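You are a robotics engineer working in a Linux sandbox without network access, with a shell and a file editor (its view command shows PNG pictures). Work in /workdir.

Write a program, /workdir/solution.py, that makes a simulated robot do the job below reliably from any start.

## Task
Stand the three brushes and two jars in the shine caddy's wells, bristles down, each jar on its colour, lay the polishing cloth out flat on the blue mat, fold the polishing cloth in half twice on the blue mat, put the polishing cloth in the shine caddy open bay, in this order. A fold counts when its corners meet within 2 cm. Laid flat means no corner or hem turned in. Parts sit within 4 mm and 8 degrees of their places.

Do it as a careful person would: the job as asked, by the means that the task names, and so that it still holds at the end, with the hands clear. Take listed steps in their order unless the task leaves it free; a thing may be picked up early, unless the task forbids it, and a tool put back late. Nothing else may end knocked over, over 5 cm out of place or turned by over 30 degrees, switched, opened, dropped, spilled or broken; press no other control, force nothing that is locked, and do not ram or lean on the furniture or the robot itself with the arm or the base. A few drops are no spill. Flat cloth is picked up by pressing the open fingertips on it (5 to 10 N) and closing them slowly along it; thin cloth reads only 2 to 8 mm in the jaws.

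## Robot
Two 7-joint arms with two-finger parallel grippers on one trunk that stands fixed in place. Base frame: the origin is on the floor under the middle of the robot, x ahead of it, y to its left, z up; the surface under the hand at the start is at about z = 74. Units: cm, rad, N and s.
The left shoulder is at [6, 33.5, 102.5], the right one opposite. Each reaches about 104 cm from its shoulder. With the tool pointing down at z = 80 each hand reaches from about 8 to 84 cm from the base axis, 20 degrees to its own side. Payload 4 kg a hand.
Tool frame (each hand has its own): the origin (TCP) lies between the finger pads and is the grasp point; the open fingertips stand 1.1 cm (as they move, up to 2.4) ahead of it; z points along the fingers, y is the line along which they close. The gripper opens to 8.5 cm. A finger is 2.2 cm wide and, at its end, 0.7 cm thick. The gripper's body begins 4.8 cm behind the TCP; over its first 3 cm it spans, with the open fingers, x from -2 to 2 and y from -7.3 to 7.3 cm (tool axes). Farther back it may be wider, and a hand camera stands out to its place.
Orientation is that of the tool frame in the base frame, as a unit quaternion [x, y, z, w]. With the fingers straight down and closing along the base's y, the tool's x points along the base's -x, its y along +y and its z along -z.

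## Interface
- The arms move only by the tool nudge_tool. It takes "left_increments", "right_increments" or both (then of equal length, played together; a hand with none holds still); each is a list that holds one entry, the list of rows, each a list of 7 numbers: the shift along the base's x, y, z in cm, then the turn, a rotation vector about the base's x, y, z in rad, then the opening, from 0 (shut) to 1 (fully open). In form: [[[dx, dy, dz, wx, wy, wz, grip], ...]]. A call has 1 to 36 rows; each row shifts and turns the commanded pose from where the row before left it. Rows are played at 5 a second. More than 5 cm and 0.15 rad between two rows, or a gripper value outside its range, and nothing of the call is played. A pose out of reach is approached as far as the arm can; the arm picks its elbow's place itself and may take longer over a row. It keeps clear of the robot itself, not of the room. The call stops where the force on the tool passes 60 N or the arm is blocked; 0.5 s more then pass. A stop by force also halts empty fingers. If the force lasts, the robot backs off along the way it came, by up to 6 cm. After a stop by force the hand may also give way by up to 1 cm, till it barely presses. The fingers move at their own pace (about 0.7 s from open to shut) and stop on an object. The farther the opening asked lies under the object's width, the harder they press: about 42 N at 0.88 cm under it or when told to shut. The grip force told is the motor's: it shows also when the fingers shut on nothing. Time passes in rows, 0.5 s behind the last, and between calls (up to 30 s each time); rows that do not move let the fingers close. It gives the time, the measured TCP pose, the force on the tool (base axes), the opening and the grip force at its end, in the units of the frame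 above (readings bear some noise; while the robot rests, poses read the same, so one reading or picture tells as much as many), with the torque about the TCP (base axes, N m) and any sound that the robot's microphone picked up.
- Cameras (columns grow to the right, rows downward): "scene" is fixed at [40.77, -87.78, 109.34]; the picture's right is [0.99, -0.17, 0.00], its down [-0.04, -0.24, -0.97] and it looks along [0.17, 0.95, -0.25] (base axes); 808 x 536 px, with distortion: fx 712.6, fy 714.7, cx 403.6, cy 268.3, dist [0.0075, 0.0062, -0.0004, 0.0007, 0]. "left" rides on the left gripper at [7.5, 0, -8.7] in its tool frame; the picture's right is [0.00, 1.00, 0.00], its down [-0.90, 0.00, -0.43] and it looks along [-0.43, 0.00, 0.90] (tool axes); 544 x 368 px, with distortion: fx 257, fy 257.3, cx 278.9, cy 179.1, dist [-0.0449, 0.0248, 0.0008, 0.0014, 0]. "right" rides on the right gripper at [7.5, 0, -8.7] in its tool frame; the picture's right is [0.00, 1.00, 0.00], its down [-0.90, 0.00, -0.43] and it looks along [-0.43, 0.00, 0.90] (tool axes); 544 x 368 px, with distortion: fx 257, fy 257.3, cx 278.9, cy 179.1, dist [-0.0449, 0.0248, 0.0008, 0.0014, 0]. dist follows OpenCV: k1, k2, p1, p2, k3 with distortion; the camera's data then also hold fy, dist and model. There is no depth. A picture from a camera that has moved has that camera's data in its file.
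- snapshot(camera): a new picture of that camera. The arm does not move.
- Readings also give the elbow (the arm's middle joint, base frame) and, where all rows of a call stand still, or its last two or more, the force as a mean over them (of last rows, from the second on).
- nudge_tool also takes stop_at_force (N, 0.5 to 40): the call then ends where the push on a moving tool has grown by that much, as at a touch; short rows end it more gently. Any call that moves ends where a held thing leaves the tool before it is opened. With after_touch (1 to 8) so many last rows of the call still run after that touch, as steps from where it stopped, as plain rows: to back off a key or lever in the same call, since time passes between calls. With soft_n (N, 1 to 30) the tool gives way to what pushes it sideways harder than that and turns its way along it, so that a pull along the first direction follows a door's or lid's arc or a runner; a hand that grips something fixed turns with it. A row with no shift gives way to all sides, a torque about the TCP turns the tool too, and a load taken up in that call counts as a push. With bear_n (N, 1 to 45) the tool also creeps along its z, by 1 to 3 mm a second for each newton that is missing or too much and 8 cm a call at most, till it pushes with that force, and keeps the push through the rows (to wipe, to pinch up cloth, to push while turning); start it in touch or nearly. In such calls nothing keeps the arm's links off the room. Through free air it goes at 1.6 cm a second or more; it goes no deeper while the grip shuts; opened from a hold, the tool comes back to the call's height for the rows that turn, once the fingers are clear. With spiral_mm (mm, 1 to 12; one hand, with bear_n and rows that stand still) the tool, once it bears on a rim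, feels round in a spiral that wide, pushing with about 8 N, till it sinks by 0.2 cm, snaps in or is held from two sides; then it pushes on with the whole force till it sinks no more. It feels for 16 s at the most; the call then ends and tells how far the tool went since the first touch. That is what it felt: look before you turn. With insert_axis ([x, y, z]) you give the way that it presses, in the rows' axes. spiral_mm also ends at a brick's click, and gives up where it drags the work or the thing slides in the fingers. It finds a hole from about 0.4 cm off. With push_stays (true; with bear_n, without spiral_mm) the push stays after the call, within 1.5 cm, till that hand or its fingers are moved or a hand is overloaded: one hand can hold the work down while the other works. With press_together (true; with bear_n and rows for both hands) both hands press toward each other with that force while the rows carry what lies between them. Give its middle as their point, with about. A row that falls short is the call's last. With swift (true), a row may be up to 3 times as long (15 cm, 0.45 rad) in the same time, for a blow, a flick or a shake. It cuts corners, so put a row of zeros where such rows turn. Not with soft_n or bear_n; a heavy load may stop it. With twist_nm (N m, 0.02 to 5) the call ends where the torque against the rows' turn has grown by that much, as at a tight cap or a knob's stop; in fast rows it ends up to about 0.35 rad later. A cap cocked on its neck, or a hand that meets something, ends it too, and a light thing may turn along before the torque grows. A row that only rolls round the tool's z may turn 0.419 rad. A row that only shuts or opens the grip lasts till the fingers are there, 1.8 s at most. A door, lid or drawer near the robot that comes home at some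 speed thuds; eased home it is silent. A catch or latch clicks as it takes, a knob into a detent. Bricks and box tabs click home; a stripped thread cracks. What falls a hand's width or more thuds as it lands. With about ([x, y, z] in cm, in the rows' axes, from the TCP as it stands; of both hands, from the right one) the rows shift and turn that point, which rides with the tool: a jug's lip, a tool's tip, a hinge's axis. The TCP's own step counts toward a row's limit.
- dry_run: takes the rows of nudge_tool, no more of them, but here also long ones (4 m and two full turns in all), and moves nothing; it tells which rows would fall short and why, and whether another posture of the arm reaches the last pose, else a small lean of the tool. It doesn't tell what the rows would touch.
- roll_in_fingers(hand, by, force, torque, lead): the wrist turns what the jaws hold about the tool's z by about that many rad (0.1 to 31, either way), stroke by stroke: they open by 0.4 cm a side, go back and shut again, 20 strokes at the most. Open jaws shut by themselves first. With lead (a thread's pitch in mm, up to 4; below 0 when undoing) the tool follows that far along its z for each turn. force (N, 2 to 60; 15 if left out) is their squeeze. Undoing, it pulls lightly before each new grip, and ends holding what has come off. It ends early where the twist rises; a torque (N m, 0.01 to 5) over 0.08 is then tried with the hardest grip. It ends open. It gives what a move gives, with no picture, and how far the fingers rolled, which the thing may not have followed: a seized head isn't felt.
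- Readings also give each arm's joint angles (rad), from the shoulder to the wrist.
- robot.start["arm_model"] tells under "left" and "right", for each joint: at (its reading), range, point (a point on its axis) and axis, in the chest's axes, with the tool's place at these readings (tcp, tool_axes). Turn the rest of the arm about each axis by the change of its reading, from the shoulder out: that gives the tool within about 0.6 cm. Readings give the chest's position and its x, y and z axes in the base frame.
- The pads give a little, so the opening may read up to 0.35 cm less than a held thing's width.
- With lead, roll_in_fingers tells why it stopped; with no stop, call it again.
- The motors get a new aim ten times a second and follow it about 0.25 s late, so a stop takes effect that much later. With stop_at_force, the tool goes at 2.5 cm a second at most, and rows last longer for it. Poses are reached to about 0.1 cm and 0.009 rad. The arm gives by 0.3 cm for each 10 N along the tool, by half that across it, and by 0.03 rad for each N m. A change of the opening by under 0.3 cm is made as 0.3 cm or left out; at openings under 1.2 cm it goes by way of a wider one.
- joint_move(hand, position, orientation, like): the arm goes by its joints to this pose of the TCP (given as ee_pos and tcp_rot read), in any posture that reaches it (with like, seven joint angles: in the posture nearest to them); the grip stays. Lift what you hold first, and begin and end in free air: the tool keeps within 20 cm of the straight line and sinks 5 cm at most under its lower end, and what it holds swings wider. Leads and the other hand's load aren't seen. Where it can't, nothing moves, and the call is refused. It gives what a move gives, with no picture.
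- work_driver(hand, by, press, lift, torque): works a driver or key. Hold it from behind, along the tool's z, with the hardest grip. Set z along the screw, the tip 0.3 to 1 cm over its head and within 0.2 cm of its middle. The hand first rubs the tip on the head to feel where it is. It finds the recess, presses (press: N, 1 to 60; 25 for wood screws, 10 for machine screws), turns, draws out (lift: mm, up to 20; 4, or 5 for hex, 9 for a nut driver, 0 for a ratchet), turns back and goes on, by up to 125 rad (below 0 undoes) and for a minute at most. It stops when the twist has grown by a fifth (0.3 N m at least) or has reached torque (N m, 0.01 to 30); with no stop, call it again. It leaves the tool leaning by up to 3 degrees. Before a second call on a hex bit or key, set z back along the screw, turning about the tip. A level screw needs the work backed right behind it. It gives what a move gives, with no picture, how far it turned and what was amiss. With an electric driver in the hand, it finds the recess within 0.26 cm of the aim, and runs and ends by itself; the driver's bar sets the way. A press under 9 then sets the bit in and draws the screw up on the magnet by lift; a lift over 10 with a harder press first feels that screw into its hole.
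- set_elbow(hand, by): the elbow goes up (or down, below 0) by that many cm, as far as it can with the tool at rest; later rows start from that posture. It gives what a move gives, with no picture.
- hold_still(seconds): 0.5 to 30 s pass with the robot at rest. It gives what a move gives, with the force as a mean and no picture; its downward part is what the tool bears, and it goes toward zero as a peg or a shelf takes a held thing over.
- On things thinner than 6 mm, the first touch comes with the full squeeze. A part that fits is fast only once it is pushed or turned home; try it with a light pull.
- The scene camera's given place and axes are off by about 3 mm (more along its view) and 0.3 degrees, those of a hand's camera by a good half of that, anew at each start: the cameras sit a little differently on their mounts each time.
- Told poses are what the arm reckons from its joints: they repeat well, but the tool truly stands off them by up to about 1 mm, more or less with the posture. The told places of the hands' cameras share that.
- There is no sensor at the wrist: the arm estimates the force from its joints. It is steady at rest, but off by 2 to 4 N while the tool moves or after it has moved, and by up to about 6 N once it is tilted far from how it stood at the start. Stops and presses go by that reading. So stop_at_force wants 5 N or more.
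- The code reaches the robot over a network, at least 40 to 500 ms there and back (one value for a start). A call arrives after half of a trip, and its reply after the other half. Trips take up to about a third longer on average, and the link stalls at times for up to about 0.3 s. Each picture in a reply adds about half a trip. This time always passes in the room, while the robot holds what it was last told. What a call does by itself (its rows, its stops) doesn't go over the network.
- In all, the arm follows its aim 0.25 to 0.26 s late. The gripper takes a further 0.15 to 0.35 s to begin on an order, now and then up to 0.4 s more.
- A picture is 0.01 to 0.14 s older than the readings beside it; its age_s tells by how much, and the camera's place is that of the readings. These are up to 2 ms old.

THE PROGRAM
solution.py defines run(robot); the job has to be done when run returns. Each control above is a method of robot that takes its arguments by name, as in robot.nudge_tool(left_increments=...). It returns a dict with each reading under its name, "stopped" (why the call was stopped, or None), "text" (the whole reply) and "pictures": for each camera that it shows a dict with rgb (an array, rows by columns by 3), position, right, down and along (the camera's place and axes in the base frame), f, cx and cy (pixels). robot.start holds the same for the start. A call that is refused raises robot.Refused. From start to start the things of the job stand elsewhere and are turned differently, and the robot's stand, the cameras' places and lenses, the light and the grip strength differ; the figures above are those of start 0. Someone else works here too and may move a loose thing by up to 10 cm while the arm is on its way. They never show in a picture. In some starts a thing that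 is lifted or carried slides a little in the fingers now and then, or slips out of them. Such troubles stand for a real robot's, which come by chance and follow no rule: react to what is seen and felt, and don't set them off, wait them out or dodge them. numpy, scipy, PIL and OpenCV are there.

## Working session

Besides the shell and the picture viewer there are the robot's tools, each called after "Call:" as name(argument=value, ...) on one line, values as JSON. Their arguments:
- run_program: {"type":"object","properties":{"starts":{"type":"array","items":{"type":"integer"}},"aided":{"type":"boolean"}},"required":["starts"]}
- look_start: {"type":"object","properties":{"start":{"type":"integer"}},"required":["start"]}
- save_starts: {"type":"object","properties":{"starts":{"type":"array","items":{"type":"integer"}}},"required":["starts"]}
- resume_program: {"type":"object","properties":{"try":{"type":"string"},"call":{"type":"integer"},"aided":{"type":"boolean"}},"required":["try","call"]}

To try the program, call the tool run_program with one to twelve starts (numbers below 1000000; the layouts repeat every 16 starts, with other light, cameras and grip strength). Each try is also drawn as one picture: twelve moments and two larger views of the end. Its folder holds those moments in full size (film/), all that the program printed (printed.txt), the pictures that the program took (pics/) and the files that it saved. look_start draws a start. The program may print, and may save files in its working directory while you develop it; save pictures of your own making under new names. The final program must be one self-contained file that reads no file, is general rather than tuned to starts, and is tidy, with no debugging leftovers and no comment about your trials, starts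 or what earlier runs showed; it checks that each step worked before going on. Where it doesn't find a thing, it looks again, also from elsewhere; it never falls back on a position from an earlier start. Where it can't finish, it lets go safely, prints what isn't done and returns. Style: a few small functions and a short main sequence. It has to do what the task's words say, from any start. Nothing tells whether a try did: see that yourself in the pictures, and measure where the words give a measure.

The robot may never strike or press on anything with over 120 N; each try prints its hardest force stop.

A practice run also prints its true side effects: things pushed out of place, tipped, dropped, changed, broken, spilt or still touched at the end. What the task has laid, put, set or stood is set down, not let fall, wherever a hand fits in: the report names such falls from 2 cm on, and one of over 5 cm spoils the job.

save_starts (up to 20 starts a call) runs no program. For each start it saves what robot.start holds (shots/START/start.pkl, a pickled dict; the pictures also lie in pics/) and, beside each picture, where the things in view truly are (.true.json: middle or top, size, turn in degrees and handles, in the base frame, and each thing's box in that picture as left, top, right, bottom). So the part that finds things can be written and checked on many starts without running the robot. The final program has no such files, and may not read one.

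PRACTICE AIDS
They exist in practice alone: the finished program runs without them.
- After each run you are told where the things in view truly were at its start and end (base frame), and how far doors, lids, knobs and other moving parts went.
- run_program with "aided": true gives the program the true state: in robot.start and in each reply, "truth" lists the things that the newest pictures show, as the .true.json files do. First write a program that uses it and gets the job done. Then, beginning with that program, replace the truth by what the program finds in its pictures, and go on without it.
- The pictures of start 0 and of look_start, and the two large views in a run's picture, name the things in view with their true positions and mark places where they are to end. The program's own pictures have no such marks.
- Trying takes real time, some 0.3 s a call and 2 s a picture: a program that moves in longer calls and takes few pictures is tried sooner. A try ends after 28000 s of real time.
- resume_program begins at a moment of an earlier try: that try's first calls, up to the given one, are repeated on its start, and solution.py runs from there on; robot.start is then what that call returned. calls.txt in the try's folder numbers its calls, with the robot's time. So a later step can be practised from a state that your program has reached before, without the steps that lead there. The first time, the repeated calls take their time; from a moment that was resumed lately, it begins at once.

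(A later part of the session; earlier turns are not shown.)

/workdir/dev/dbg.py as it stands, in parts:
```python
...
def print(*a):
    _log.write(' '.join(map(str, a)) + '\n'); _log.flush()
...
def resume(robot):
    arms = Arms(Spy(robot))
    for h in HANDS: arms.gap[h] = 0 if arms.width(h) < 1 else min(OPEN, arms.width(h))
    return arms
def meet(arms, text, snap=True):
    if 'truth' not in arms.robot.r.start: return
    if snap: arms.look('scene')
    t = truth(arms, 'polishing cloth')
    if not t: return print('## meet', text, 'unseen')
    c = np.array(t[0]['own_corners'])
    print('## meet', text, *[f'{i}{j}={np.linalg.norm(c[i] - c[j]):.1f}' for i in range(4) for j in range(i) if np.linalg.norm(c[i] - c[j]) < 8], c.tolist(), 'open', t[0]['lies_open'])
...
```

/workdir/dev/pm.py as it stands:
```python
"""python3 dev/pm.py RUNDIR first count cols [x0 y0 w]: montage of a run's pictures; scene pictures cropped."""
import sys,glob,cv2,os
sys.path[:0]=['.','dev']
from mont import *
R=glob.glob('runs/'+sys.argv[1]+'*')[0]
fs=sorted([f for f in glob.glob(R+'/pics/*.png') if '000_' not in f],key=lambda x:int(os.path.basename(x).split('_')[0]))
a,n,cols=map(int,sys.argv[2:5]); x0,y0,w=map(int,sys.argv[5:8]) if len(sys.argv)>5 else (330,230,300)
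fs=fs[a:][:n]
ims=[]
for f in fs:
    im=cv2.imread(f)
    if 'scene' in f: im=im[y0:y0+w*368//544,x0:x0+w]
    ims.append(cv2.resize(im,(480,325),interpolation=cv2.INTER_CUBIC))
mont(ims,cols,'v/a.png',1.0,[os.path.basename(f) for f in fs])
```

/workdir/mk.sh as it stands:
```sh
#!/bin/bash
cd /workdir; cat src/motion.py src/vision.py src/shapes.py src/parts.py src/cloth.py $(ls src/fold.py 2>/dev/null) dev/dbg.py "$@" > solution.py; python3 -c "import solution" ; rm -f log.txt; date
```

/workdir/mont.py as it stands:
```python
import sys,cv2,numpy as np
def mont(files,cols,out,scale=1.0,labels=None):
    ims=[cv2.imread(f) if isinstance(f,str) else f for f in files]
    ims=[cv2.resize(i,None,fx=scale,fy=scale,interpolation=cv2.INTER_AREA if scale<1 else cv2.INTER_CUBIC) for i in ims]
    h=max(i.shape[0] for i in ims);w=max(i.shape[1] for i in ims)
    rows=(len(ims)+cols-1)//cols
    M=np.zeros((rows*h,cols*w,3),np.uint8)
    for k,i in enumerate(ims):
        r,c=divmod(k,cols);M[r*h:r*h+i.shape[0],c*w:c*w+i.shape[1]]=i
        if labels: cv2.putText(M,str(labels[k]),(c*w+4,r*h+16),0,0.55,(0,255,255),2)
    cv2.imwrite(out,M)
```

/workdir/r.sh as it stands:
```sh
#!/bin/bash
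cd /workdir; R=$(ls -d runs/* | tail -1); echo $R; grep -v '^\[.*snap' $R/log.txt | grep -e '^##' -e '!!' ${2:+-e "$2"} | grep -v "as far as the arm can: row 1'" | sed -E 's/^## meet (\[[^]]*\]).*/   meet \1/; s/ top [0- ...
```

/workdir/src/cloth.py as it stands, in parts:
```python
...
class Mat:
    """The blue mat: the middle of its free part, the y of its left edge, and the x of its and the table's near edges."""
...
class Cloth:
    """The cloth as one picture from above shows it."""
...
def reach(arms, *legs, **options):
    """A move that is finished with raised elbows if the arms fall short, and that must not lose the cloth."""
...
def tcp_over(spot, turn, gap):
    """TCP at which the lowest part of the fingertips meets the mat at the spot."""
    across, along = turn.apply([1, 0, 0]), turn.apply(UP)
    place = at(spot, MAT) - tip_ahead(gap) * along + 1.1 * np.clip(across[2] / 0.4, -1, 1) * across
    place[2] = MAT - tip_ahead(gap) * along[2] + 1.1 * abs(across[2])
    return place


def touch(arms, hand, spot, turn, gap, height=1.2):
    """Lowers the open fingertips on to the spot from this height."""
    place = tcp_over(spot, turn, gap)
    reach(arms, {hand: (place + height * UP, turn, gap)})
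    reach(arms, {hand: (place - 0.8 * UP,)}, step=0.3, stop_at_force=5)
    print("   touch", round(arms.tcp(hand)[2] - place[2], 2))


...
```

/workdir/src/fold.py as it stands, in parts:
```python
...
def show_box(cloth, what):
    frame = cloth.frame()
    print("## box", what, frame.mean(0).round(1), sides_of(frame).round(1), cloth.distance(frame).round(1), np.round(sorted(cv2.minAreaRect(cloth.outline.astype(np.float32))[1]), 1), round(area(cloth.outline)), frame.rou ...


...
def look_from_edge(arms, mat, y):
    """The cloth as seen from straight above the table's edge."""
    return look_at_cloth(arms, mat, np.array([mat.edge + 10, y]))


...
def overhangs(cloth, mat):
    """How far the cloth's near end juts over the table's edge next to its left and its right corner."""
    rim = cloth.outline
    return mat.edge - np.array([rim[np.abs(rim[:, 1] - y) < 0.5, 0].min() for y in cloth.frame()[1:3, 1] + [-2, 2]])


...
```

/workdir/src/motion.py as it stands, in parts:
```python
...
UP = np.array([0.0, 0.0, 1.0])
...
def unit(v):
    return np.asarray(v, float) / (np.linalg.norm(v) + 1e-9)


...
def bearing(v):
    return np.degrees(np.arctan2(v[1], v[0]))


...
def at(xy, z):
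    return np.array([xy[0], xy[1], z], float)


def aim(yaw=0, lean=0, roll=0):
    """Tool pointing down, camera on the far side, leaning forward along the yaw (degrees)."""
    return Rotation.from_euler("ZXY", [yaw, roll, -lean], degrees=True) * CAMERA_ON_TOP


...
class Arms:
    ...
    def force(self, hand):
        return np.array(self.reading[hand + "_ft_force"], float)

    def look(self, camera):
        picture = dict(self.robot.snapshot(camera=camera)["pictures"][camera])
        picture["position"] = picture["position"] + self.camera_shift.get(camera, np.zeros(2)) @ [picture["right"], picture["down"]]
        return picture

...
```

View /workdir/v/a.png

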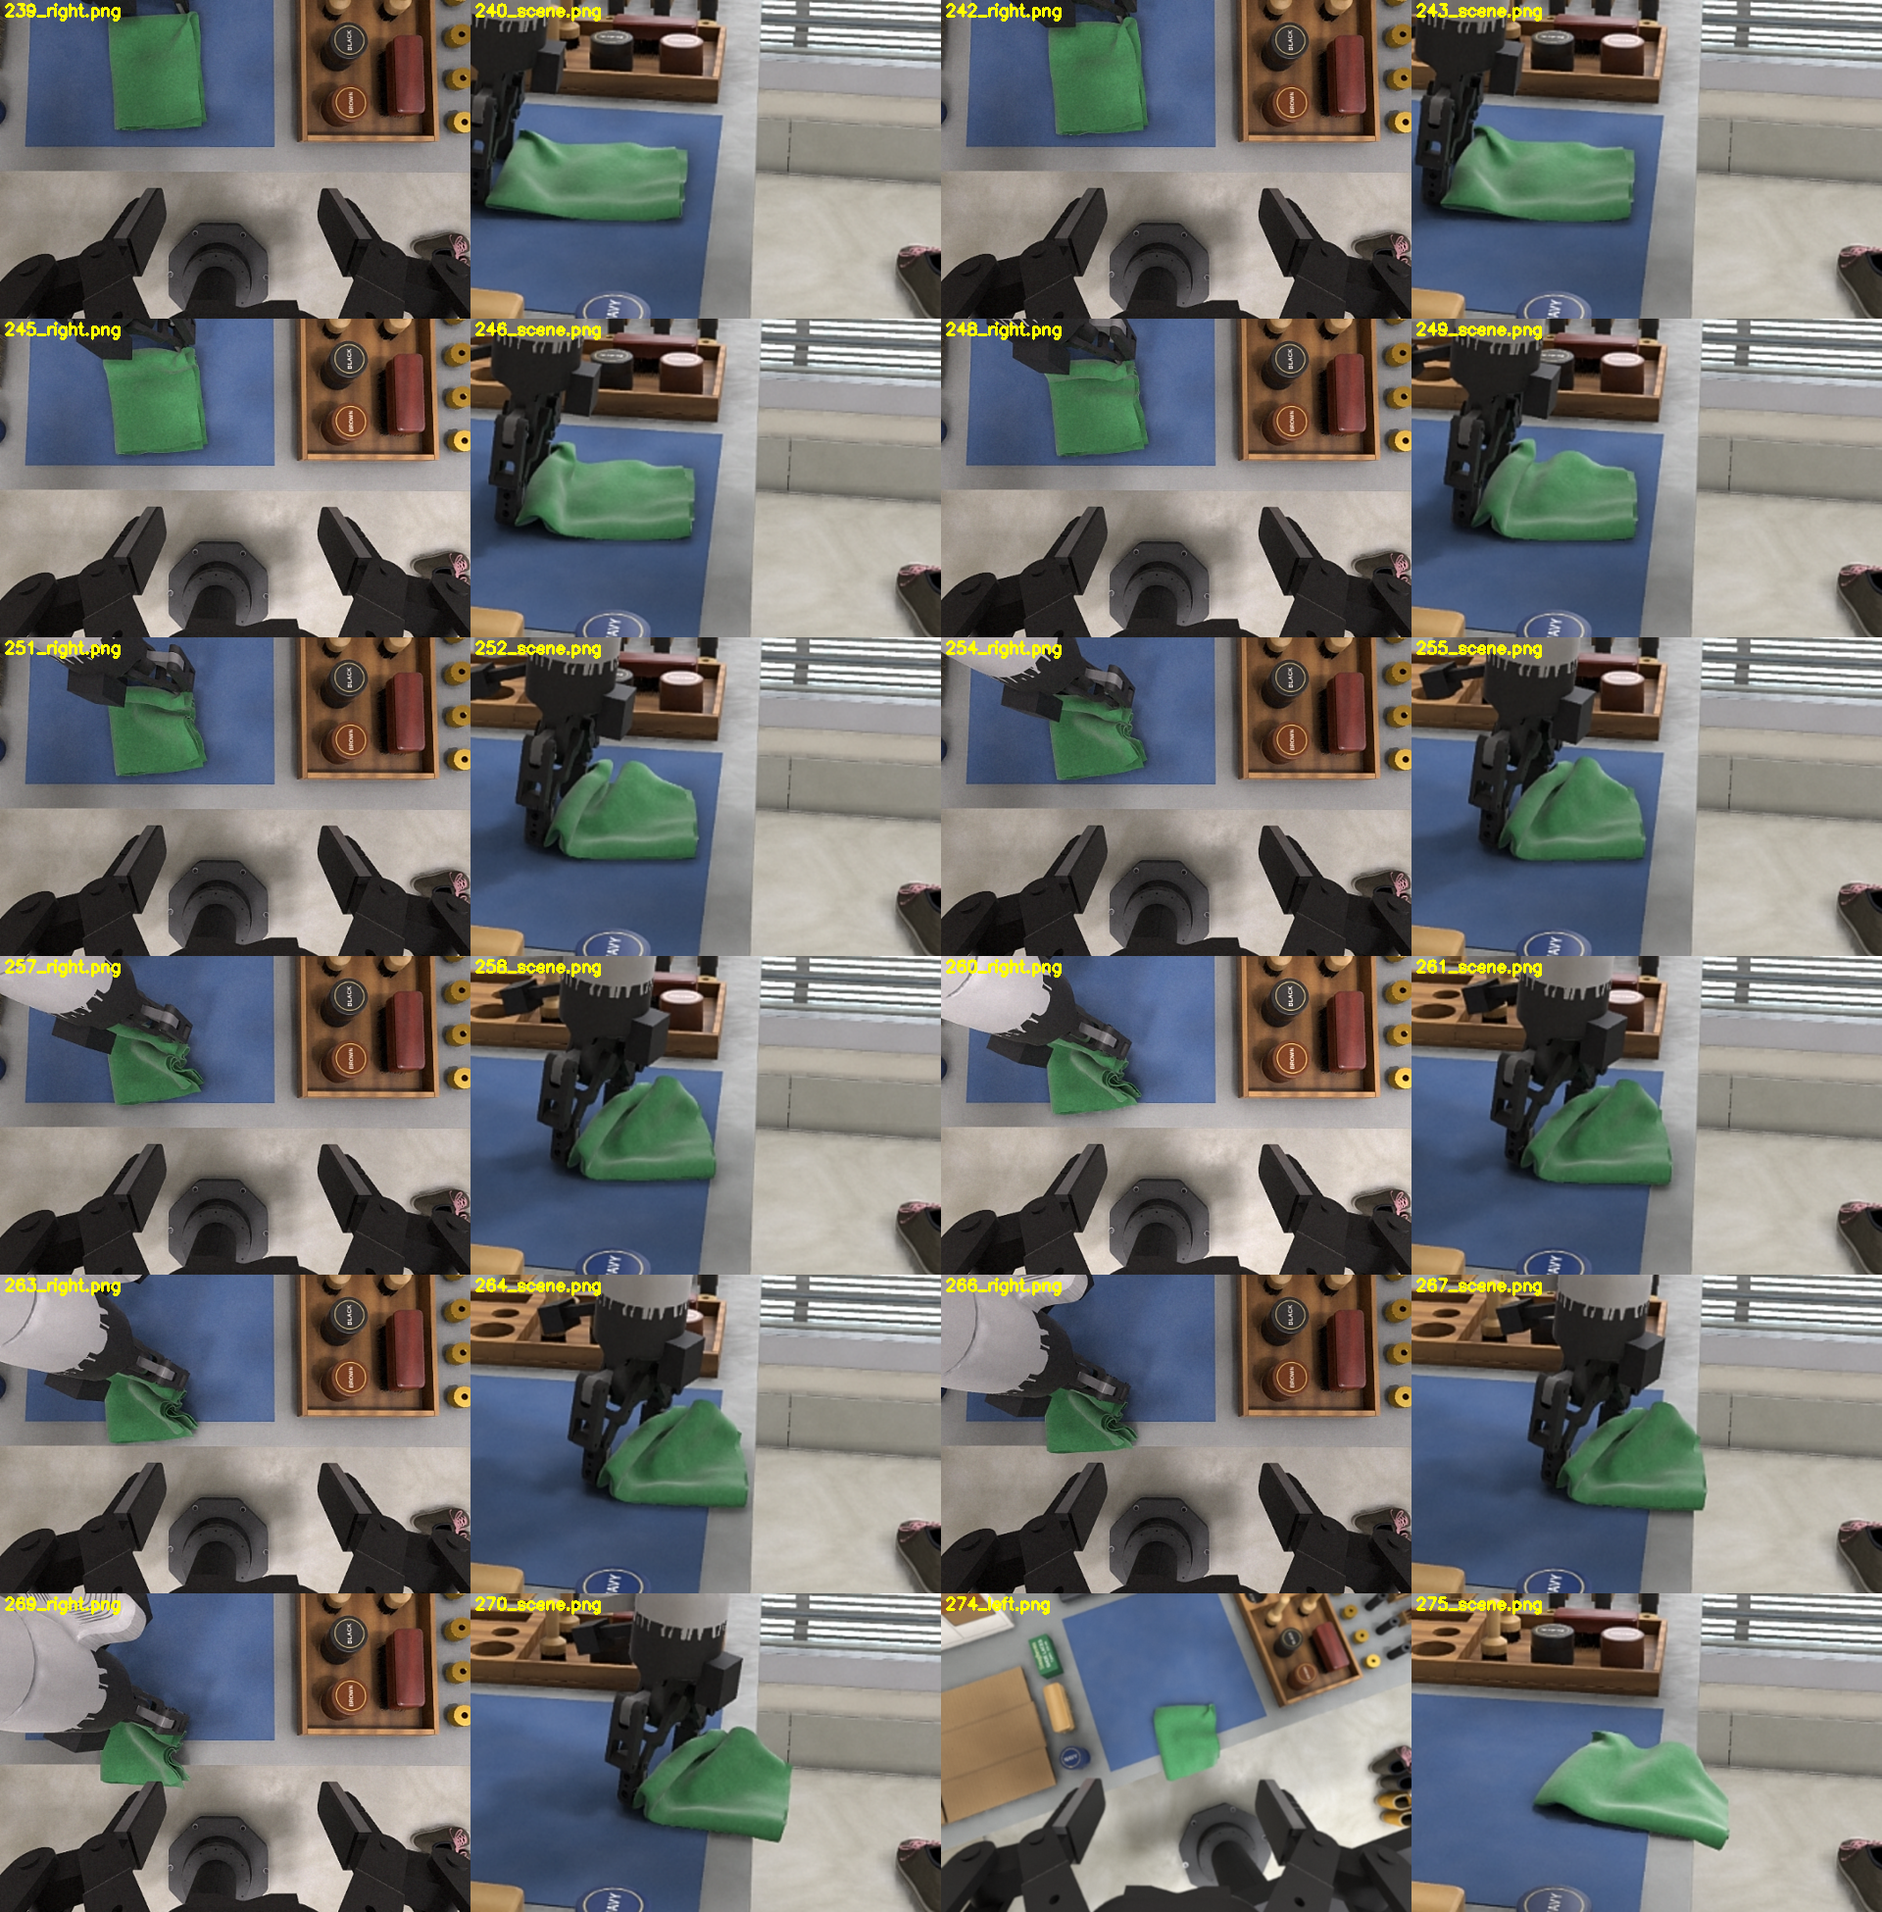

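```bash
cd /workdir; ls -t dev/e4*.py; for f in dev/e44.py dev/e45.py dev/e46.py dev/e47.py; do echo "== $f"; cat $f; done; for r in 089 090 091 092 093 094 095 096; do echo == $r; grep -E '^## (meet|w|box)' runs/$r*/log.txt | cut -c1-150; done
```

```text
dev/e49.py
dev/e48.py
dev/e47.py
dev/e46.py
dev/e45.py
dev/e44.py
dev/e43.py
dev/e42.py
dev/e41.py
dev/e40.py
dev/e4.py
== dev/e44.py

def run(robot):
    arms = resume(robot)
    mat = Mat([70.7, 3.2], 20.8, 52.8, 48.78)
    arms.camera_shift = {'left': np.array([0.08, 0.32]), 'right': np.array([0.02, 0])}
    cloth = Cloth(arms.look('left'), mat)
    meet(arms, 'rest'); show_box(cloth, 'rest')
    end = take_packet(arms, cloth)
    spot = np.array([58, 5.])
    lay_packet(arms, end, spot, MAT, 0, 2.2, 28)
    end.leave(arms, spot, 2.2, 28)
    see(arms, mat, 'end')
== dev/e45.py

def run(robot):
    arms = resume(robot)
    mat = Mat([70.7, 3.2], 20.8, 52.8, 48.78)
    arms.camera_shift = {'left': np.array([0.08, 0.32]), 'right': np.array([0.02, 0])}
    cloth = Cloth(arms.look('left'), mat)
    frame = cloth.frame()
    reach(arms, {'left': park('left', mat)})
    hand, G = 'right', 7.6
    spot, turn = frame[2] + 2.3 * heading(45), aim(45, 0)
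    reach(arms, {hand: (tcp_over(spot, turn, G) + 7 * UP, turn, G)})
    touch(arms, hand, spot, turn, G, 2)
    arms.look(hand)
    start = arms.place[hand]
    for gap in (5.5, 4.5, 3.5, 2.5, 1.5, 0):
        arms.move({hand: (start - 0.25 * UP - (tip_ahead(G) - tip_ahead(gap)) * 0.8 * UP, None, gap)}, rest=1)
        arms.look(hand)
        if gap in (3.5, 0): meet(arms, 'closing')
    print('## w', arms.width('left'), arms.width('right'))
    reach(arms, {hand: (arms.place[hand] + [1, 1, 5],)}, step=1)
    arms.look(hand)
    meet(arms, 'lifted')
== dev/e46.py

def run(robot):
    arms = resume(robot)
    mat = Mat([70.7, 3.2], 20.8, 52.8, 48.78)
    arms.camera_shift = {'left': np.array([0.08, 0.32]), 'right': np.array([0.02, 0])}
    cloth = Cloth(arms.look('left'), mat)
    frame = cloth.frame()
    spot = frame[1] + 4.0 * unit(frame[0] - frame[1]) - [0, 1.0]
    pinch_rim(arms, {"left": (spot, aim(0, 0, -9))}, heading(-90), 3.4, 0.156)
    meet(arms, 'pinched')
    start = arms.place['left'] - 0.7 * UP
    reach(arms, {'left': (start,)}, {'left': (start + [-3.8, 5.5, 0],)}, step=0.6)
    meet(arms, 'half')
    reach(arms, {'left': (start + [-7.6, 11, 0],)}, step=0.6)
    meet(arms, 'dragged')
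    let_go(arms, ['left'], 2.6)
    cloth = look_from_edge(arms, mat, 12)
    meet(arms, 'end'); show_box(cloth, 'end')
== dev/e47.py

def run(robot):
    arms = resume(robot)
    mat = Mat([70.7, 3.2], 20.8, 52.8, 48.78)
    arms.camera_shift = {'left': np.array([0.08, 0.32]), 'right': np.array([0.02, 0])}
    cloth = Cloth(arms.look('left'), mat)
    frame, rim = cloth.frame(), cloth.outline
    def hem(y): return np.array([rim[np.abs(rim[:, 1] - y) < 1.5, 0].min(), y])
    reach(arms, {'left': park('left', mat)})
    if MODE == 'hem':
        reach(arms, {'right': (at(frame[2], MAT + 15), aim(-30, 10), 4)})
        pinch_rim(arms, {'right': (hem(frame[2, 1] + 1.9) + [1.5, 0], aim(-90, 0, 7))}, heading(0), 4.2, 0.12)
    else:
        G = 8.4
        spot, turn = frame[2] + 2.9 * heading(45), aim(45, 0)
        reach(arms, {'right': (tcp_over(spot, turn, G) + 7 * UP, turn, G)})
        touch(arms, 'right', spot, turn, G, 2)
        start = arms.place['right']
        arms.move(*[{'right': (start - 0.25 * UP - (tip_ahead(G) - tip_ahead(gap)) * 0.8 * UP, None, gap)} for gap in (*np.arange(7.5, 1, -0.7), 0)], rest=1)
        print('## w', arms.width('right'))
        reach(arms, {'right': (arms.place['right'] + 1.5 * UP,)})
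    arms.look('right')
    meet(arms, 'right')
    pinch_rim(arms, {'left': (hem(frame[1, 1] - 1.7) + [1.2, 0], aim(-90, 48, 3))}, heading(0), 3.6, 0.05)
    meet(arms, 'left')
    tips = {hand: fingertips(arms, hand)[:2] - [0, 0.15 * SIDE[hand]] for hand in HANDS}
    turns = dict(arms.turn)
    def pose(ahead, height, tilt):
        return {hand: tips_at(at(tips[hand] + [ahead, 0], MAT + height), Rotation.from_euler('y', -tilt, degrees=True) * turns[hand]) for hand in HANDS}
    reach(arms, pose(0.5, 4, 5), pose(6, 13, 10), pose(14, 20, 15), step=2, rest=3)
    meet(arms, "hang")
    reach(arms, pose(14, 14, 15), pose(11, 12, 15), pose(4.5, 5.8, 20), pose(0, 1.5, 20), step=1.2, rest=1)
    meet(arms, "laid")
    let_go(arms, HANDS, 3)
    cloth = see(arms, mat, 'end')
    corner = cloth.frame()[2]
    pat(arms, {'right': [corner + d * heading(45) for d in (4, 2.7, 1.4)]})
    see(arms, mat, 'pat')
== 089
## meet rest 10=0.6 20=1.5 21=1.1 30=0.9 31=1.0 32=1.3 [[56.4, -5.1, 74.2], [55.9, -5.4, 74.3], [55.1, -4.8, 74.8], [56.4, -4.8, 75.0]] open 0.26
## box rest [62.9  1.9] [16.4 12.8 16.4 13.2] [0.5 0.4 0.6 0.1] [13.4 16.8] 212 [[70.9, 9.2], [54.5, 7.6], [55.0, -5.2], [71.3, -4.0]]
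## meet touch 10=0.6 20=1.4 21=1.0 30=0.7 31=0.9 32=1.2 [[56.4, -5.1, 74.2], [55.9, -5.4, 74.3], [55.1, -4.8, 74.6], [56.3, -4.8, 74.8]] open 0.26
## w [0.32, 0.32]
## meet regripped 10=0.3 20=2.8 21=2.5 30=3.3 31=3.1 32=0.7 [[56.4, -4.8, 74.2], [56.3, -4.7, 74.5], [57.7, -4.4, 76.6], [57.7, -4.1, 77.2]] open 0.24
## meet hang 10=5.5 32=0.5 [[65.1, 16.9, 85.3], [67.3, 12.7, 88.0], [71.6, -0.5, 95.2], [71.6, -0.3, 95.7]] open 0.14
## meet laid 10=0.6 32=0.7 [[62.6, 8.4, 74.2], [62.1, 8.7, 74.3], [57.4, -0.5, 77.2], [57.2, -0.2, 77.8]] open 0.25
## meet end 10=0.6 32=0.8 [[62.6, 8.4, 74.2], [62.1, 8.7, 74.3], [56.3, -0.4, 75.0], [55.7, -0.4, 75.5]] open 0.28
## box end [63.9  6.5] [16.2 13.  16.8 15.1] [2.3 0.8 0.8 0.3] [15.1 17.6] 225 [[72.5, 14.5], [56.4, 12.5], [55.0, -0.4], [71.7, -0.6]]
== 090
## w 0.4 0.72
## meet closed 10=0.9 20=1.3 21=0.7 30=2.0 31=1.9 32=1.4 [[56.2, -4.3, 74.2], [55.4, -4.4, 74.5], [55.3, -4.1, 75.1], [56.1, -3.6, 76.1]] open 0.21
## meet hang 32=1.9 [[66.5, 13.7, 84.3], [66.1, 4.8, 87.1], [70.0, -0.2, 93.7], [70.7, 0.3, 95.4]] open 0.14
## meet laid 10=6.7 32=2.1 [[66.1, 14.4, 75.2], [62.9, 8.6, 74.2], [56.1, -0.1, 74.8], [56.8, 0.3, 76.7]] open 0.22
## meet end 10=6.8 32=1.3 [[66.5, 14.5, 74.7], [62.9, 8.7, 74.2], [56.1, -0.4, 74.5], [56.4, -0.5, 75.8]] open 0.24
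## box end [64.7  6.6] [14.  10.3 17.5 14.2] [0.3 0.6 0.5 3.3] [14.  17.5] 189 [[70.6, 13.9], [56.8, 11.3], [57.1, 1.0], [74.5, 0.3]]
== 091
## meet closing 10=1.5 20=2.5 21=1.0 30=2.1 31=1.0 32=1.1 [[56.4, -4.4, 74.2], [55.9, -4.6, 75.6], [55.5, -4.6, 76.5], [56.6, -4.4, 76.3]] open 0.25
## meet closing 10=1.1 20=2.0 21=1.1 30=1.7 31=1.1 32=1.1 [[56.4, -4.2, 74.3], [55.7, -4.3, 75.2], [55.7, -5.0, 76.0], [56.4, -4.2, 76.0]] open 0.22
## w 8.52 0.6
## meet lifted 10=1.2 20=2.0 21=0.9 30=1.8 31=1.1 32=1.0 [[57.2, -3.1, 78.8], [56.5, -3.3, 79.8], [56.5, -3.9, 80.5], [57.2, -3.2, 80.6]] open 0.2
== 092
## meet touch 10=0.6 20=1.5 21=1.1 30=0.9 31=1.0 32=1.3 [[56.4, -5.1, 74.2], [55.9, -5.4, 74.3], [55.1, -4.8, 74.8], [56.4, -4.8, 75.0]] open 0.26
## w [0.12]
== 093
## meet touch 10=0.6 20=1.5 21=1.1 30=0.9 31=1.0 32=1.3 [[56.4, -5.1, 74.2], [55.9, -5.4, 74.3], [55.1, -4.8, 74.8], [56.4, -4.8, 75.0]] open 0.26
## w [0.6]
## meet pinched 10=0.6 20=1.9 21=1.8 30=1.5 31=1.6 32=1.1 [[56.2, -5.7, 74.2], [55.8, -6.1, 74.3], [54.5, -4.9, 74.2], [55.3, -4.7, 74.9]] open 0.24
## meet half 10=0.5 20=3.1 21=3.0 30=2.7 31=2.7 32=1.2 [[52.5, -1.1, 74.2], [52.1, -1.4, 74.3], [50.0, 0.8, 74.1], [50.9, 1.0, 74.9]] open 0.26
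## meet dragged 10=0.5 20=3.0 21=2.9 30=2.5 31=2.6 32=1.4 [[48.3, 4.6, 74.1], [47.9, 4.3, 74.1], [46.0, 6.4, 73.6], [46.9, 6.6, 74.6]] open 0.26
## meet end 10=0.5 20=3.0 21=2.9 30=2.5 31=2.5 32=1.4 [[48.4, 4.4, 74.1], [48.0, 4.1, 74.1], [46.1, 6.2, 73.5], [46.9, 6.3, 74.6]] open 0.27
## box end [54.8 11.3] [16.1 13.3 18.5 12.9] [0.2 0.5 2.  0.5] [13.5 18.1] 220 [[62.4, 18.2], [46.4, 17.3], [45.9, 4.0], [64.3, 5.5]]
== 094
## meet touch 10=0.6 20=1.4 21=1.0 30=0.7 31=0.9 32=1.3 [[56.4, -5.1, 74.2], [55.9, -5.4, 74.3], [55.1, -4.8, 74.6], [56.4, -4.8, 74.8]] open 0.26
## w [0.32]
## meet right 10=0.3 20=3.2 21=2.9 30=3.1 31=2.9 32=0.4 [[56.6, -5.0, 74.2], [56.7, -4.8, 74.4], [58.3, -4.0, 76.7], [58.4, -4.4, 76.7]] open 0.25
## meet touch 10=0.3 20=3.2 21=2.9 30=3.2 31=2.9 32=0.4 [[56.6, -5.0, 74.2], [56.7, -4.8, 74.4], [58.3, -4.0, 76.7], [58.3, -4.4, 76.8]] open 0.24
## w [0.44]
## meet left 10=0.3 20=3.2 21=3.0 30=3.2 31=3.0 32=0.4 [[56.6, -5.0, 74.2], [56.6, -4.8, 74.4], [58.3, -4.0, 76.7], [58.3, -4.4, 76.8]] open 0.24
## meet hang 10=0.7 32=0.4 [[71.5, -2.2, 86.1], [72.1, -2.4, 86.4], [71.9, -3.9, 95.3], [72.0, -4.3, 95.4]] open 0.12
## meet laid 10=1.9 21=6.4 31=6.6 32=0.4 [[64.5, -0.2, 74.2], [63.4, -1.8, 74.2], [57.8, -3.9, 76.6], [57.8, -4.3, 76.7]] open 0.22
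## meet end 10=1.9 21=7.3 31=7.4 32=1.4 [[64.5, -0.2, 74.2], [63.4, -1.8, 74.2], [56.4, -3.6, 75.2], [56.7, -4.9, 74.7]] open 0.25
## box end [63.9  2.4] [16.1 12.4 15.8 14.2] [2.2 0.5 0.7 0.4] [14.4 16.9] 206 [[71.4, 10.8], [55.6, 7.3], [56.5, -5.1], [72.2, -3.4]]
== 095
## w 0.64
## meet right 10=0.3 20=1.2 21=0.9 30=1.3 31=1.0 32=1.1 [[55.8, -4.0, 76.0], [55.8, -4.1, 76.3], [55.5, -4.7, 76.9], [56.3, -4.0, 77.2]] open 0.21
## meet touch 10=0.4 20=1.2 21=0.8 30=1.4 31=1.0 32=1.1 [[55.8, -4.0, 76.0], [55.8, -4.1, 76.4], [55.6, -4.7, 76.9], [56.3, -4.0, 77.3]] open 0.21
## w [0.28]
## meet left 10=0.3 20=1.2 21=0.9 30=1.4 31=1.1 32=1.1 [[55.8, -4.0, 76.0], [55.8, -4.1, 76.3], [55.6, -4.7, 76.9], [56.3, -4.0, 77.3]] open 0.2
## meet hang 10=0.5 20=1.2 21=0.8 30=1.4 31=1.0 32=1.1 [[69.7, -3.8, 94.6], [69.5, -3.9, 95.0], [69.1, -4.5, 95.4], [69.8, -3.9, 96.0]] open 0.12
## meet laid 10=0.3 20=1.2 21=0.9 30=1.4 31=1.1 32=1.2 [[55.6, -3.8, 76.1], [55.5, -3.9, 76.4], [55.0, -4.5, 76.8], [55.6, -3.8, 77.5]] open 0.19
## meet end 10=1.8 20=2.5 21=1.0 30=2.1 31=1.0 32=0.9 [[55.2, -2.4, 74.2], [54.2, -1.6, 75.4], [53.3, -2.0, 75.7], [54.1, -2.4, 76.0]] open 0.21
## box end [63.3  0.9] [14.2  9.7 15.  14.5] [1.5 1.1 0.4 0.3] [13.2 16.1] 167 [[72.8, 6.3], [58.5, 6.6], [54.0, -2.0], [68.1, -7.4]]
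== 096
## meet pushed 2 10=0.6 20=1.5 21=1.2 30=0.9 31=1.0 32=1.1 [[56.4, -5.1, 74.2], [55.9, -5.5, 74.3], [55.1, -4.8, 74.8], [56.2, -4.8, 75.0]] open 0.25
## meet pushed 3.5 10=0.6 20=1.4 21=1.1 30=0.9 31=1.1 32=1.2 [[56.3, -5.1, 74.2], [55.8, -5.5, 74.3], [55.0, -4.8, 74.7], [56.2, -4.8, 75.0]] open 0.2
## meet pushed 5.5 10=0.6 20=1.4 21=1.1 30=0.9 31=1.0 32=1.1 [[55.3, -5.7, 74.2], [54.8, -6.1, 74.3], [54.0, -5.5, 74.7], [55.1, -5.4, 75.0]] open 0.2
## meet pushed 9 10=0.6 20=1.5 21=1.2 30=1.0 31=1.1 32=1.2 [[53.9, -6.9, 74.2], [53.5, -7.4, 74.3], [52.5, -7.0, 74.8], [53.6, -6.6, 75.1]] open 0.22
## meet end 10=0.6 20=1.5 21=1.2 30=1.0 31=1.1 32=1.3 [[53.9, -6.9, 74.2], [53.5, -7.4, 74.3], [52.5, -6.9, 74.8], [53.7, -6.6, 75.1]] open 0.26
## box end [58.7  1.3] [16.5 13.  16.4 13.3] [0.8 0.5 0.6 0.1] [13.6 16.8] 215 [[65.0, 10.0], [49.2, 5.2], [52.3, -7.4], [68.1, -2.9]]
```

```bash
cd /workdir; cat > dev/e50.py <<'E'

def run(robot):
    arms = resume(robot)
    mat = Mat([70.7, 3.2], 20.8, 52.8, 48.78)
    arms.camera_shift = {'left': np.array([0.08, 0.32]), 'right': np.array([0.02, 0])}
    cloth = Cloth(arms.look('left'), mat)
    frame = cloth.frame()
    along = unit(frame[0] - frame[1])
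    spot = frame[1] + 6.5 * along - [0, 0.1]
    yaw = bearing(along) - 90
    turn = aim(yaw, 0)
    reach(arms, {'left': (tcp_over(spot, turn, 8) + 8 * UP, turn, 8)})
    touch(arms, 'left', spot, turn, 8, 2.5)
    meet(arms, 'touch')
    start = arms.place['left'] - 0.2 * UP
    reach(arms, {'left': (start,)}, rest=1)
    print('## f', arms.force('left'))
    for d in (1, 3, 8.2):
        reach(arms, {'left': (start - at(d * along, 0.05), aim(yaw + (-90 - yaw) * d / 8.2, 0))}, step=0.5)
        meet(arms, f'dragged {d}')
    reach(arms, {'left': (arms.place['left'] + [0, 0, 8],)})
    cloth = look_from_edge(arms, mat, 3)
    meet(arms, 'end'); show_box(cloth, 'end'); print('## juts', overhangs(cloth, mat))
E
./mk.sh dev/e50.py
```

```text
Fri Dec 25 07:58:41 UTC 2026
```

Call:
resume_program(try="088_start11", call=192, aided=true)

```text
start 11: the program ran to its end; ended at 360 s after 17 calls; force stops 0; side effects: none; picture: runs/098_start11/film.png
truly, at the start (base frame, cm): black cream jar middle [65.2, -23.6, 76.9], turned 0.0 degrees; brown cream jar middle [57.4, -23.6, 76.9], turned 0.0 degrees; dauber brush middle [71.8, -23.3, 78.7], turned -90.0 degrees; dauber brush middle [71.8, -31.3, 78.7], turned -90.0 degrees; shine brush middle [61.2, -31.3, 76.8], turned 0.0 degrees; polishing cloth middle [78.1, -6.7, 76.0], its own corners [[73.6, 1.4, 74.2], [69.3, -7.6, 74.5], [84.9, -9.7, 74.2], [84.1, 0.9, 74.3]], 24% lying open; blue mat top [70.8, 3.0, 74.1], turned -90.0 degrees; shine caddy open bay top [64.3, -27.3, 74.8], turned 0.0 degrees; navy cream jar middle [57.3, 26.3, 76.1], turned -90.0 degrees; thumb nut middle [55.8, -41.2, 74.7], turned -90.0 degrees; suede brush middle [68.3, 26.3, 76.0], turned -2.0 degrees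; spacer middle [55.8, -46.8, 75.7], turned -90.0 degrees; thumb nut middle [62.0, -41.2, 74.7], turned -90.0 degrees; spacer middle [62.0, -46.8, 75.7], turned -90.0 degrees; sole brush middle [56.3, -56.5, 76.0], turned -88.0 degrees; thumb nut middle [68.2, -41.2, 74.7], turned -90.0 degrees
truly, at the end (base frame, cm): black cream jar middle [65.2, -23.6, 76.9], turned 0.0 degrees; brown cream jar middle [57.4, -23.6, 76.9], turned 0.0 degrees; dauber brush middle [71.8, -23.3, 78.7], turned -90.0 degrees; dauber brush middle [71.8, -31.3, 78.7], turned -90.0 degrees; shine brush middle [61.2, -31.3, 76.8], turned 0.0 degrees; polishing cloth middle [58.2, 1.5, 74.6], its own corners [[54.1, -6.5, 74.2], [53.8, -7.4, 74.2], [52.9, -7.2, 74.3], [52.6, -6.2, 74.9]], 27% lying open; blue mat top [70.8, 3.0, 74.1], turned -90.0 degrees; shine caddy open bay top [64.3, -27.3, 74.8], turned 0.0 degrees; thumb nut middle [55.8, -41.2, 74.7], turned -90.0 degrees; thumb nut middle [62.0, -41.2, 74.7], turned -90.0 degrees; spacer middle [55.8, -46.8, 75.7], turned -90.0 degrees; spacer middle [62.0, -46.8, 75.7], turned -90.0 degrees; thumb nut middle [68.2, -41.2, 74.7], turned -90.0 degrees; shine caddy middle [71.0, -27.3, 75.4], turned 0.0 degrees; spacer middle [68.2, -46.8, 75.7], turned -90.0 degrees; thumb nut middle [74.4, -41.2, 74.7], turned -90.0 degrees
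truly, parts that move: brown carton right bottom flap turns from 90 (shut) to 0 (open) degrees: -0 at the start, -0 to -0 on the way, -0 at the end; brown carton right wall turns from 90 (shut) to 0 (open) degrees: 2 at the start, 2 to 2 on the way, 2 at the end
```

```bash
cd /workdir; ./r.sh 40 touch; python3 dev/pm.py 098 -6 6 3 300 260 340
```

```text
runs/098_start11
   touch 0.55
## meet touch 10=0.6 20=1.4 21=1.1 30=0.9 31=1.1 32=1.2 [[56.4, -5.1, 74.2], [55.9, -5.4, 74.3], [55.1, -4.8, 74.7], [56.3, -4.7, 75.0]] open 0.26
## f [1.1 0.4 3.9]
## meet dragged 1 10=0.6 20=1.5 21=1.2 30=0.9 31=1.1 32=1.1 [[56.4, -5.1, 74.2], [55.9, -5.5, 74.3], [55.1, -4.8, 74.8], [56.2, -4.7, 75.0]] open 0.26
## meet dragged 3 10=0.7 20=1.5 21=1.1 30=0.9 31=1.1 32=1.0 [[55.3, -5.2, 74.2], [54.8, -5.7, 74.2], [53.9, -5.2, 74.6], [54.8, -4.8, 74.9]] open 0.26
## meet dragged 8.2 10=1.0 20=1.5 21=0.9 30=1.8 31=1.7 32=1.1 [[54.1, -6.5, 74.2], [53.7, -7.4, 74.3], [52.8, -7.2, 74.4], [52.5, -6.3, 74.9]] open 0.25
## meet end 10=0.9 20=1.4 21=0.9 30=1.7 31=1.8 32=1.2 [[54.1, -6.5, 74.2], [53.8, -7.4, 74.2], [52.9, -7.2, 74.3], [52.6, -6.2, 74.9]] open 0.27
## box end [58.2  1.6] [16.1 13.1 17.8 12.8] [0.2 0.4 0.9 0.5] [13.4 17.6] 218 [[63.2, 10.5], [48.2, 4.6], [52.6, -7.8], [69.0, -0.9]]
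## juts [-0.02 -3.12]
```

View /workdir/v/a.png

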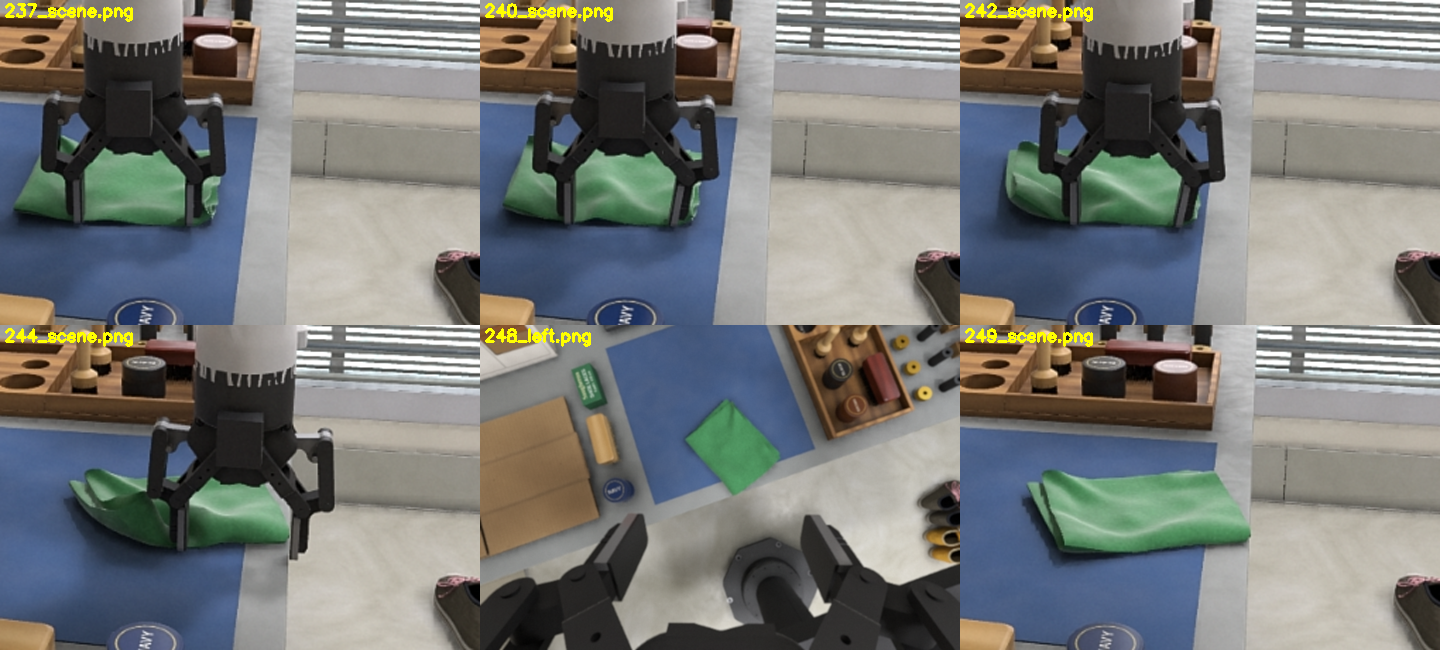

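```bash
cd /workdir; sed -i 's/6.5 \* along - \[0, 0.1\]/6.8 * along - [0, 1.0]/; s/- 0.2 \* UP/- 0.35 * UP/' dev/e50.py; ./mk.sh dev/e50.py
```

```text
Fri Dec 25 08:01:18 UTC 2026
```

Call:
resume_program(try="088_start11", call=192, aided=true)

```text
start 11: the program ran to its end; ended at 360 s after 17 calls; force stops 0; side effects: none; picture: runs/099_start11/film.png
truly, at the start (base frame, cm): black cream jar middle [65.2, -23.6, 76.9], turned 0.0 degrees; brown cream jar middle [57.4, -23.6, 76.9], turned 0.0 degrees; dauber brush middle [71.8, -23.3, 78.7], turned -90.0 degrees; dauber brush middle [71.8, -31.3, 78.7], turned -90.0 degrees; shine brush middle [61.2, -31.3, 76.8], turned 0.0 degrees; polishing cloth middle [78.1, -6.7, 76.0], its own corners [[73.6, 1.4, 74.2], [69.3, -7.6, 74.5], [84.9, -9.7, 74.2], [84.1, 0.9, 74.3]], 24% lying open; blue mat top [70.8, 3.0, 74.1], turned -90.0 degrees; shine caddy open bay top [64.3, -27.3, 74.8], turned 0.0 degrees; navy cream jar middle [57.3, 26.3, 76.1], turned -90.0 degrees; thumb nut middle [55.8, -41.2, 74.7], turned -90.0 degrees; suede brush middle [68.3, 26.3, 76.0], turned -2.0 degrees; spacer middle [55.8, -46.8, 75.7], turned -90.0 degrees; thumb nut middle [62.0, -41.2, 74.7], turned -90.0 degrees; spacer middle [62.0, -46.8, 75.7], turned -90.0 degrees; sole brush middle [56.3, -56.5, 76.0], turned -88.0 degrees; thumb nut middle [68.2, -41.2, 74.7], turned -90.0 degrees
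truly, at the end (base frame, cm): black cream jar middle [65.2, -23.6, 76.9], turned 0.0 degrees; brown cream jar middle [57.4, -23.6, 76.9], turned 0.0 degrees; dauber brush middle [71.8, -23.3, 78.7], turned -90.0 degrees; dauber brush middle [71.8, -31.3, 78.7], turned -90.0 degrees; shine brush middle [61.2, -31.3, 76.8], turned 0.0 degrees; polishing cloth middle [55.8, 1.2, 74.6], its own corners [[50.2, -5.8, 74.1], [49.6, -6.5, 74.2], [48.6, -6.0, 74.1], [48.2, -4.8, 74.5]], 27% lying open; blue mat top [70.8, 3.0, 74.1], turned -90.0 degrees; shine caddy open bay top [64.3, -27.3, 74.8], turned 0.0 degrees; thumb nut middle [55.8, -41.2, 74.7], turned -90.0 degrees; thumb nut middle [62.0, -41.2, 74.7], turned -90.0 degrees; spacer middle [55.8, -46.8, 75.7], turned -90.0 degrees; spacer middle [62.0, -46.8, 75.7], turned -90.0 degrees; thumb nut middle [68.2, -41.2, 74.7], turned -90.0 degrees; shine caddy middle [71.0, -27.3, 75.4], turned 0.0 degrees; spacer middle [68.2, -46.8, 75.7], turned -90.0 degrees; thumb nut middle [74.4, -41.2, 74.7], turned -90.0 degrees
truly, parts that move: brown carton right bottom flap turns from 90 (shut) to 0 (open) degrees: -0 at the start, -0 to -0 on the way, -0 at the end; brown carton right wall turns from 90 (shut) to 0 (open) degrees: 2 at the start, 2 to 2 on the way, 2 at the end
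```

```bash
cd /workdir; ./r.sh 40 touch; python3 dev/pm.py 099 -6 6 3 300 260 340
```

```text
runs/099_start11
   touch 0.55
## meet touch 10=0.6 20=1.4 21=1.1 30=0.9 31=1.1 32=1.2 [[56.4, -5.1, 74.2], [55.9, -5.4, 74.3], [55.1, -4.8, 74.7], [56.3, -4.7, 75.0]] open 0.27
## f [0.8 0.7 6. ]
## meet dragged 1 10=0.6 20=1.4 21=1.1 30=0.9 31=1.0 32=1.1 [[56.4, -5.1, 74.2], [55.9, -5.5, 74.3], [55.1, -4.9, 74.8], [56.2, -4.8, 75.0]] open 0.26
## meet dragged 3 10=0.6 20=1.5 21=1.1 30=0.9 31=1.1 32=1.1 [[55.2, -5.4, 74.2], [54.7, -5.8, 74.2], [53.8, -5.3, 74.6], [54.8, -5.0, 74.9]] open 0.26
## meet dragged 8.2 10=0.8 20=1.6 21=1.1 30=1.9 31=1.8 32=1.0 [[50.3, -5.7, 74.1], [49.7, -6.3, 74.1], [48.7, -5.8, 74.1], [48.7, -4.9, 74.6]] open 0.26
## meet end 10=0.9 20=1.6 21=1.1 30=2.3 31=2.2 32=1.3 [[50.2, -5.8, 74.1], [49.6, -6.5, 74.2], [48.6, -6.0, 74.1], [48.2, -4.8, 74.5]] open 0.27
## box end [55.8  1.3] [16.3 13.1 18.1 12.8] [0.2 0.3 1.  0.5] [13.4 17.8] 220 [[62.7, 8.9], [46.6, 6.4], [48.1, -6.6], [65.9, -3.5]]
## juts [1.88 0.88]
```

View /workdir/v/a.png

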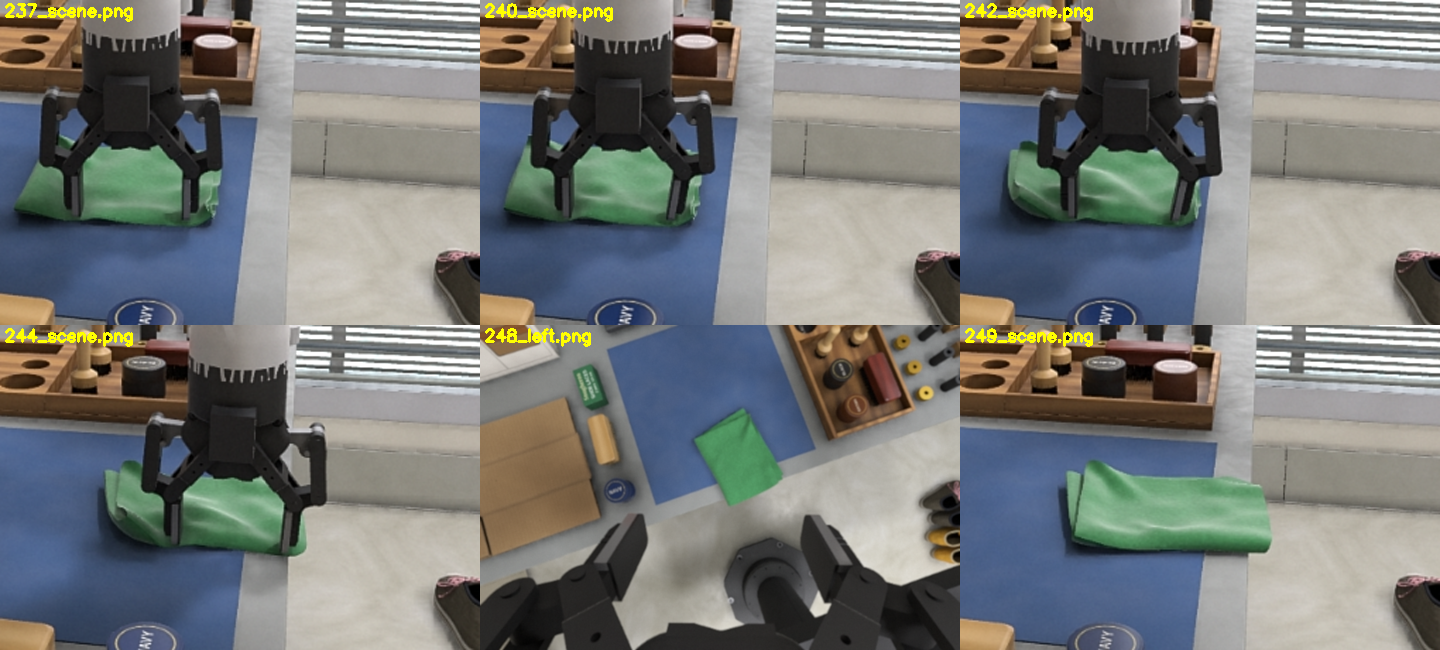

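```bash
cd /workdir; cat > dev/e50.py <<'E'

def run(robot):
    arms = resume(robot)
    mat = Mat([70.7, 3.2], 20.8, 52.8, 48.78)
    arms.camera_shift = {'left': np.array([0.08, 0.32]), 'right': np.array([0.02, 0])}
    cloth = Cloth(arms.look('left'), mat)
    frame = cloth.frame()
    along = unit(frame[0] - frame[1])
    spot = frame[1] + 9.5 * along - [0, 0.9]
    yaw = bearing(along) - 90
    turn = aim(yaw, 0)
    reach(arms, {'left': (tcp_over(spot, turn, 8) + 8 * UP, turn, 8)})
    touch(arms, 'left', spot, turn, 8, 2.5)
    meet(arms, 'touch')
    start = arms.place['left'] - 0.3 * UP
    reach(arms, {'left': (start,)}, rest=1)
    print('## f', arms.force('left'))
    for d in (3, 5.5, 8.2):
        reach(arms, {'left': (start - at(d * along, 0.0),)}, step=0.5)
        meet(arms, f'dragged {d}')
    reach(arms, {'left': (arms.place['left'] + [0, 0, 8],)})
    cloth = look_from_edge(arms, mat, 3)
    meet(arms, 'end'); show_box(cloth, 'end'); print('## juts', overhangs(cloth, mat))
E
./mk.sh dev/e50.py
```

```text
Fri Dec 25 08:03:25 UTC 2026
```

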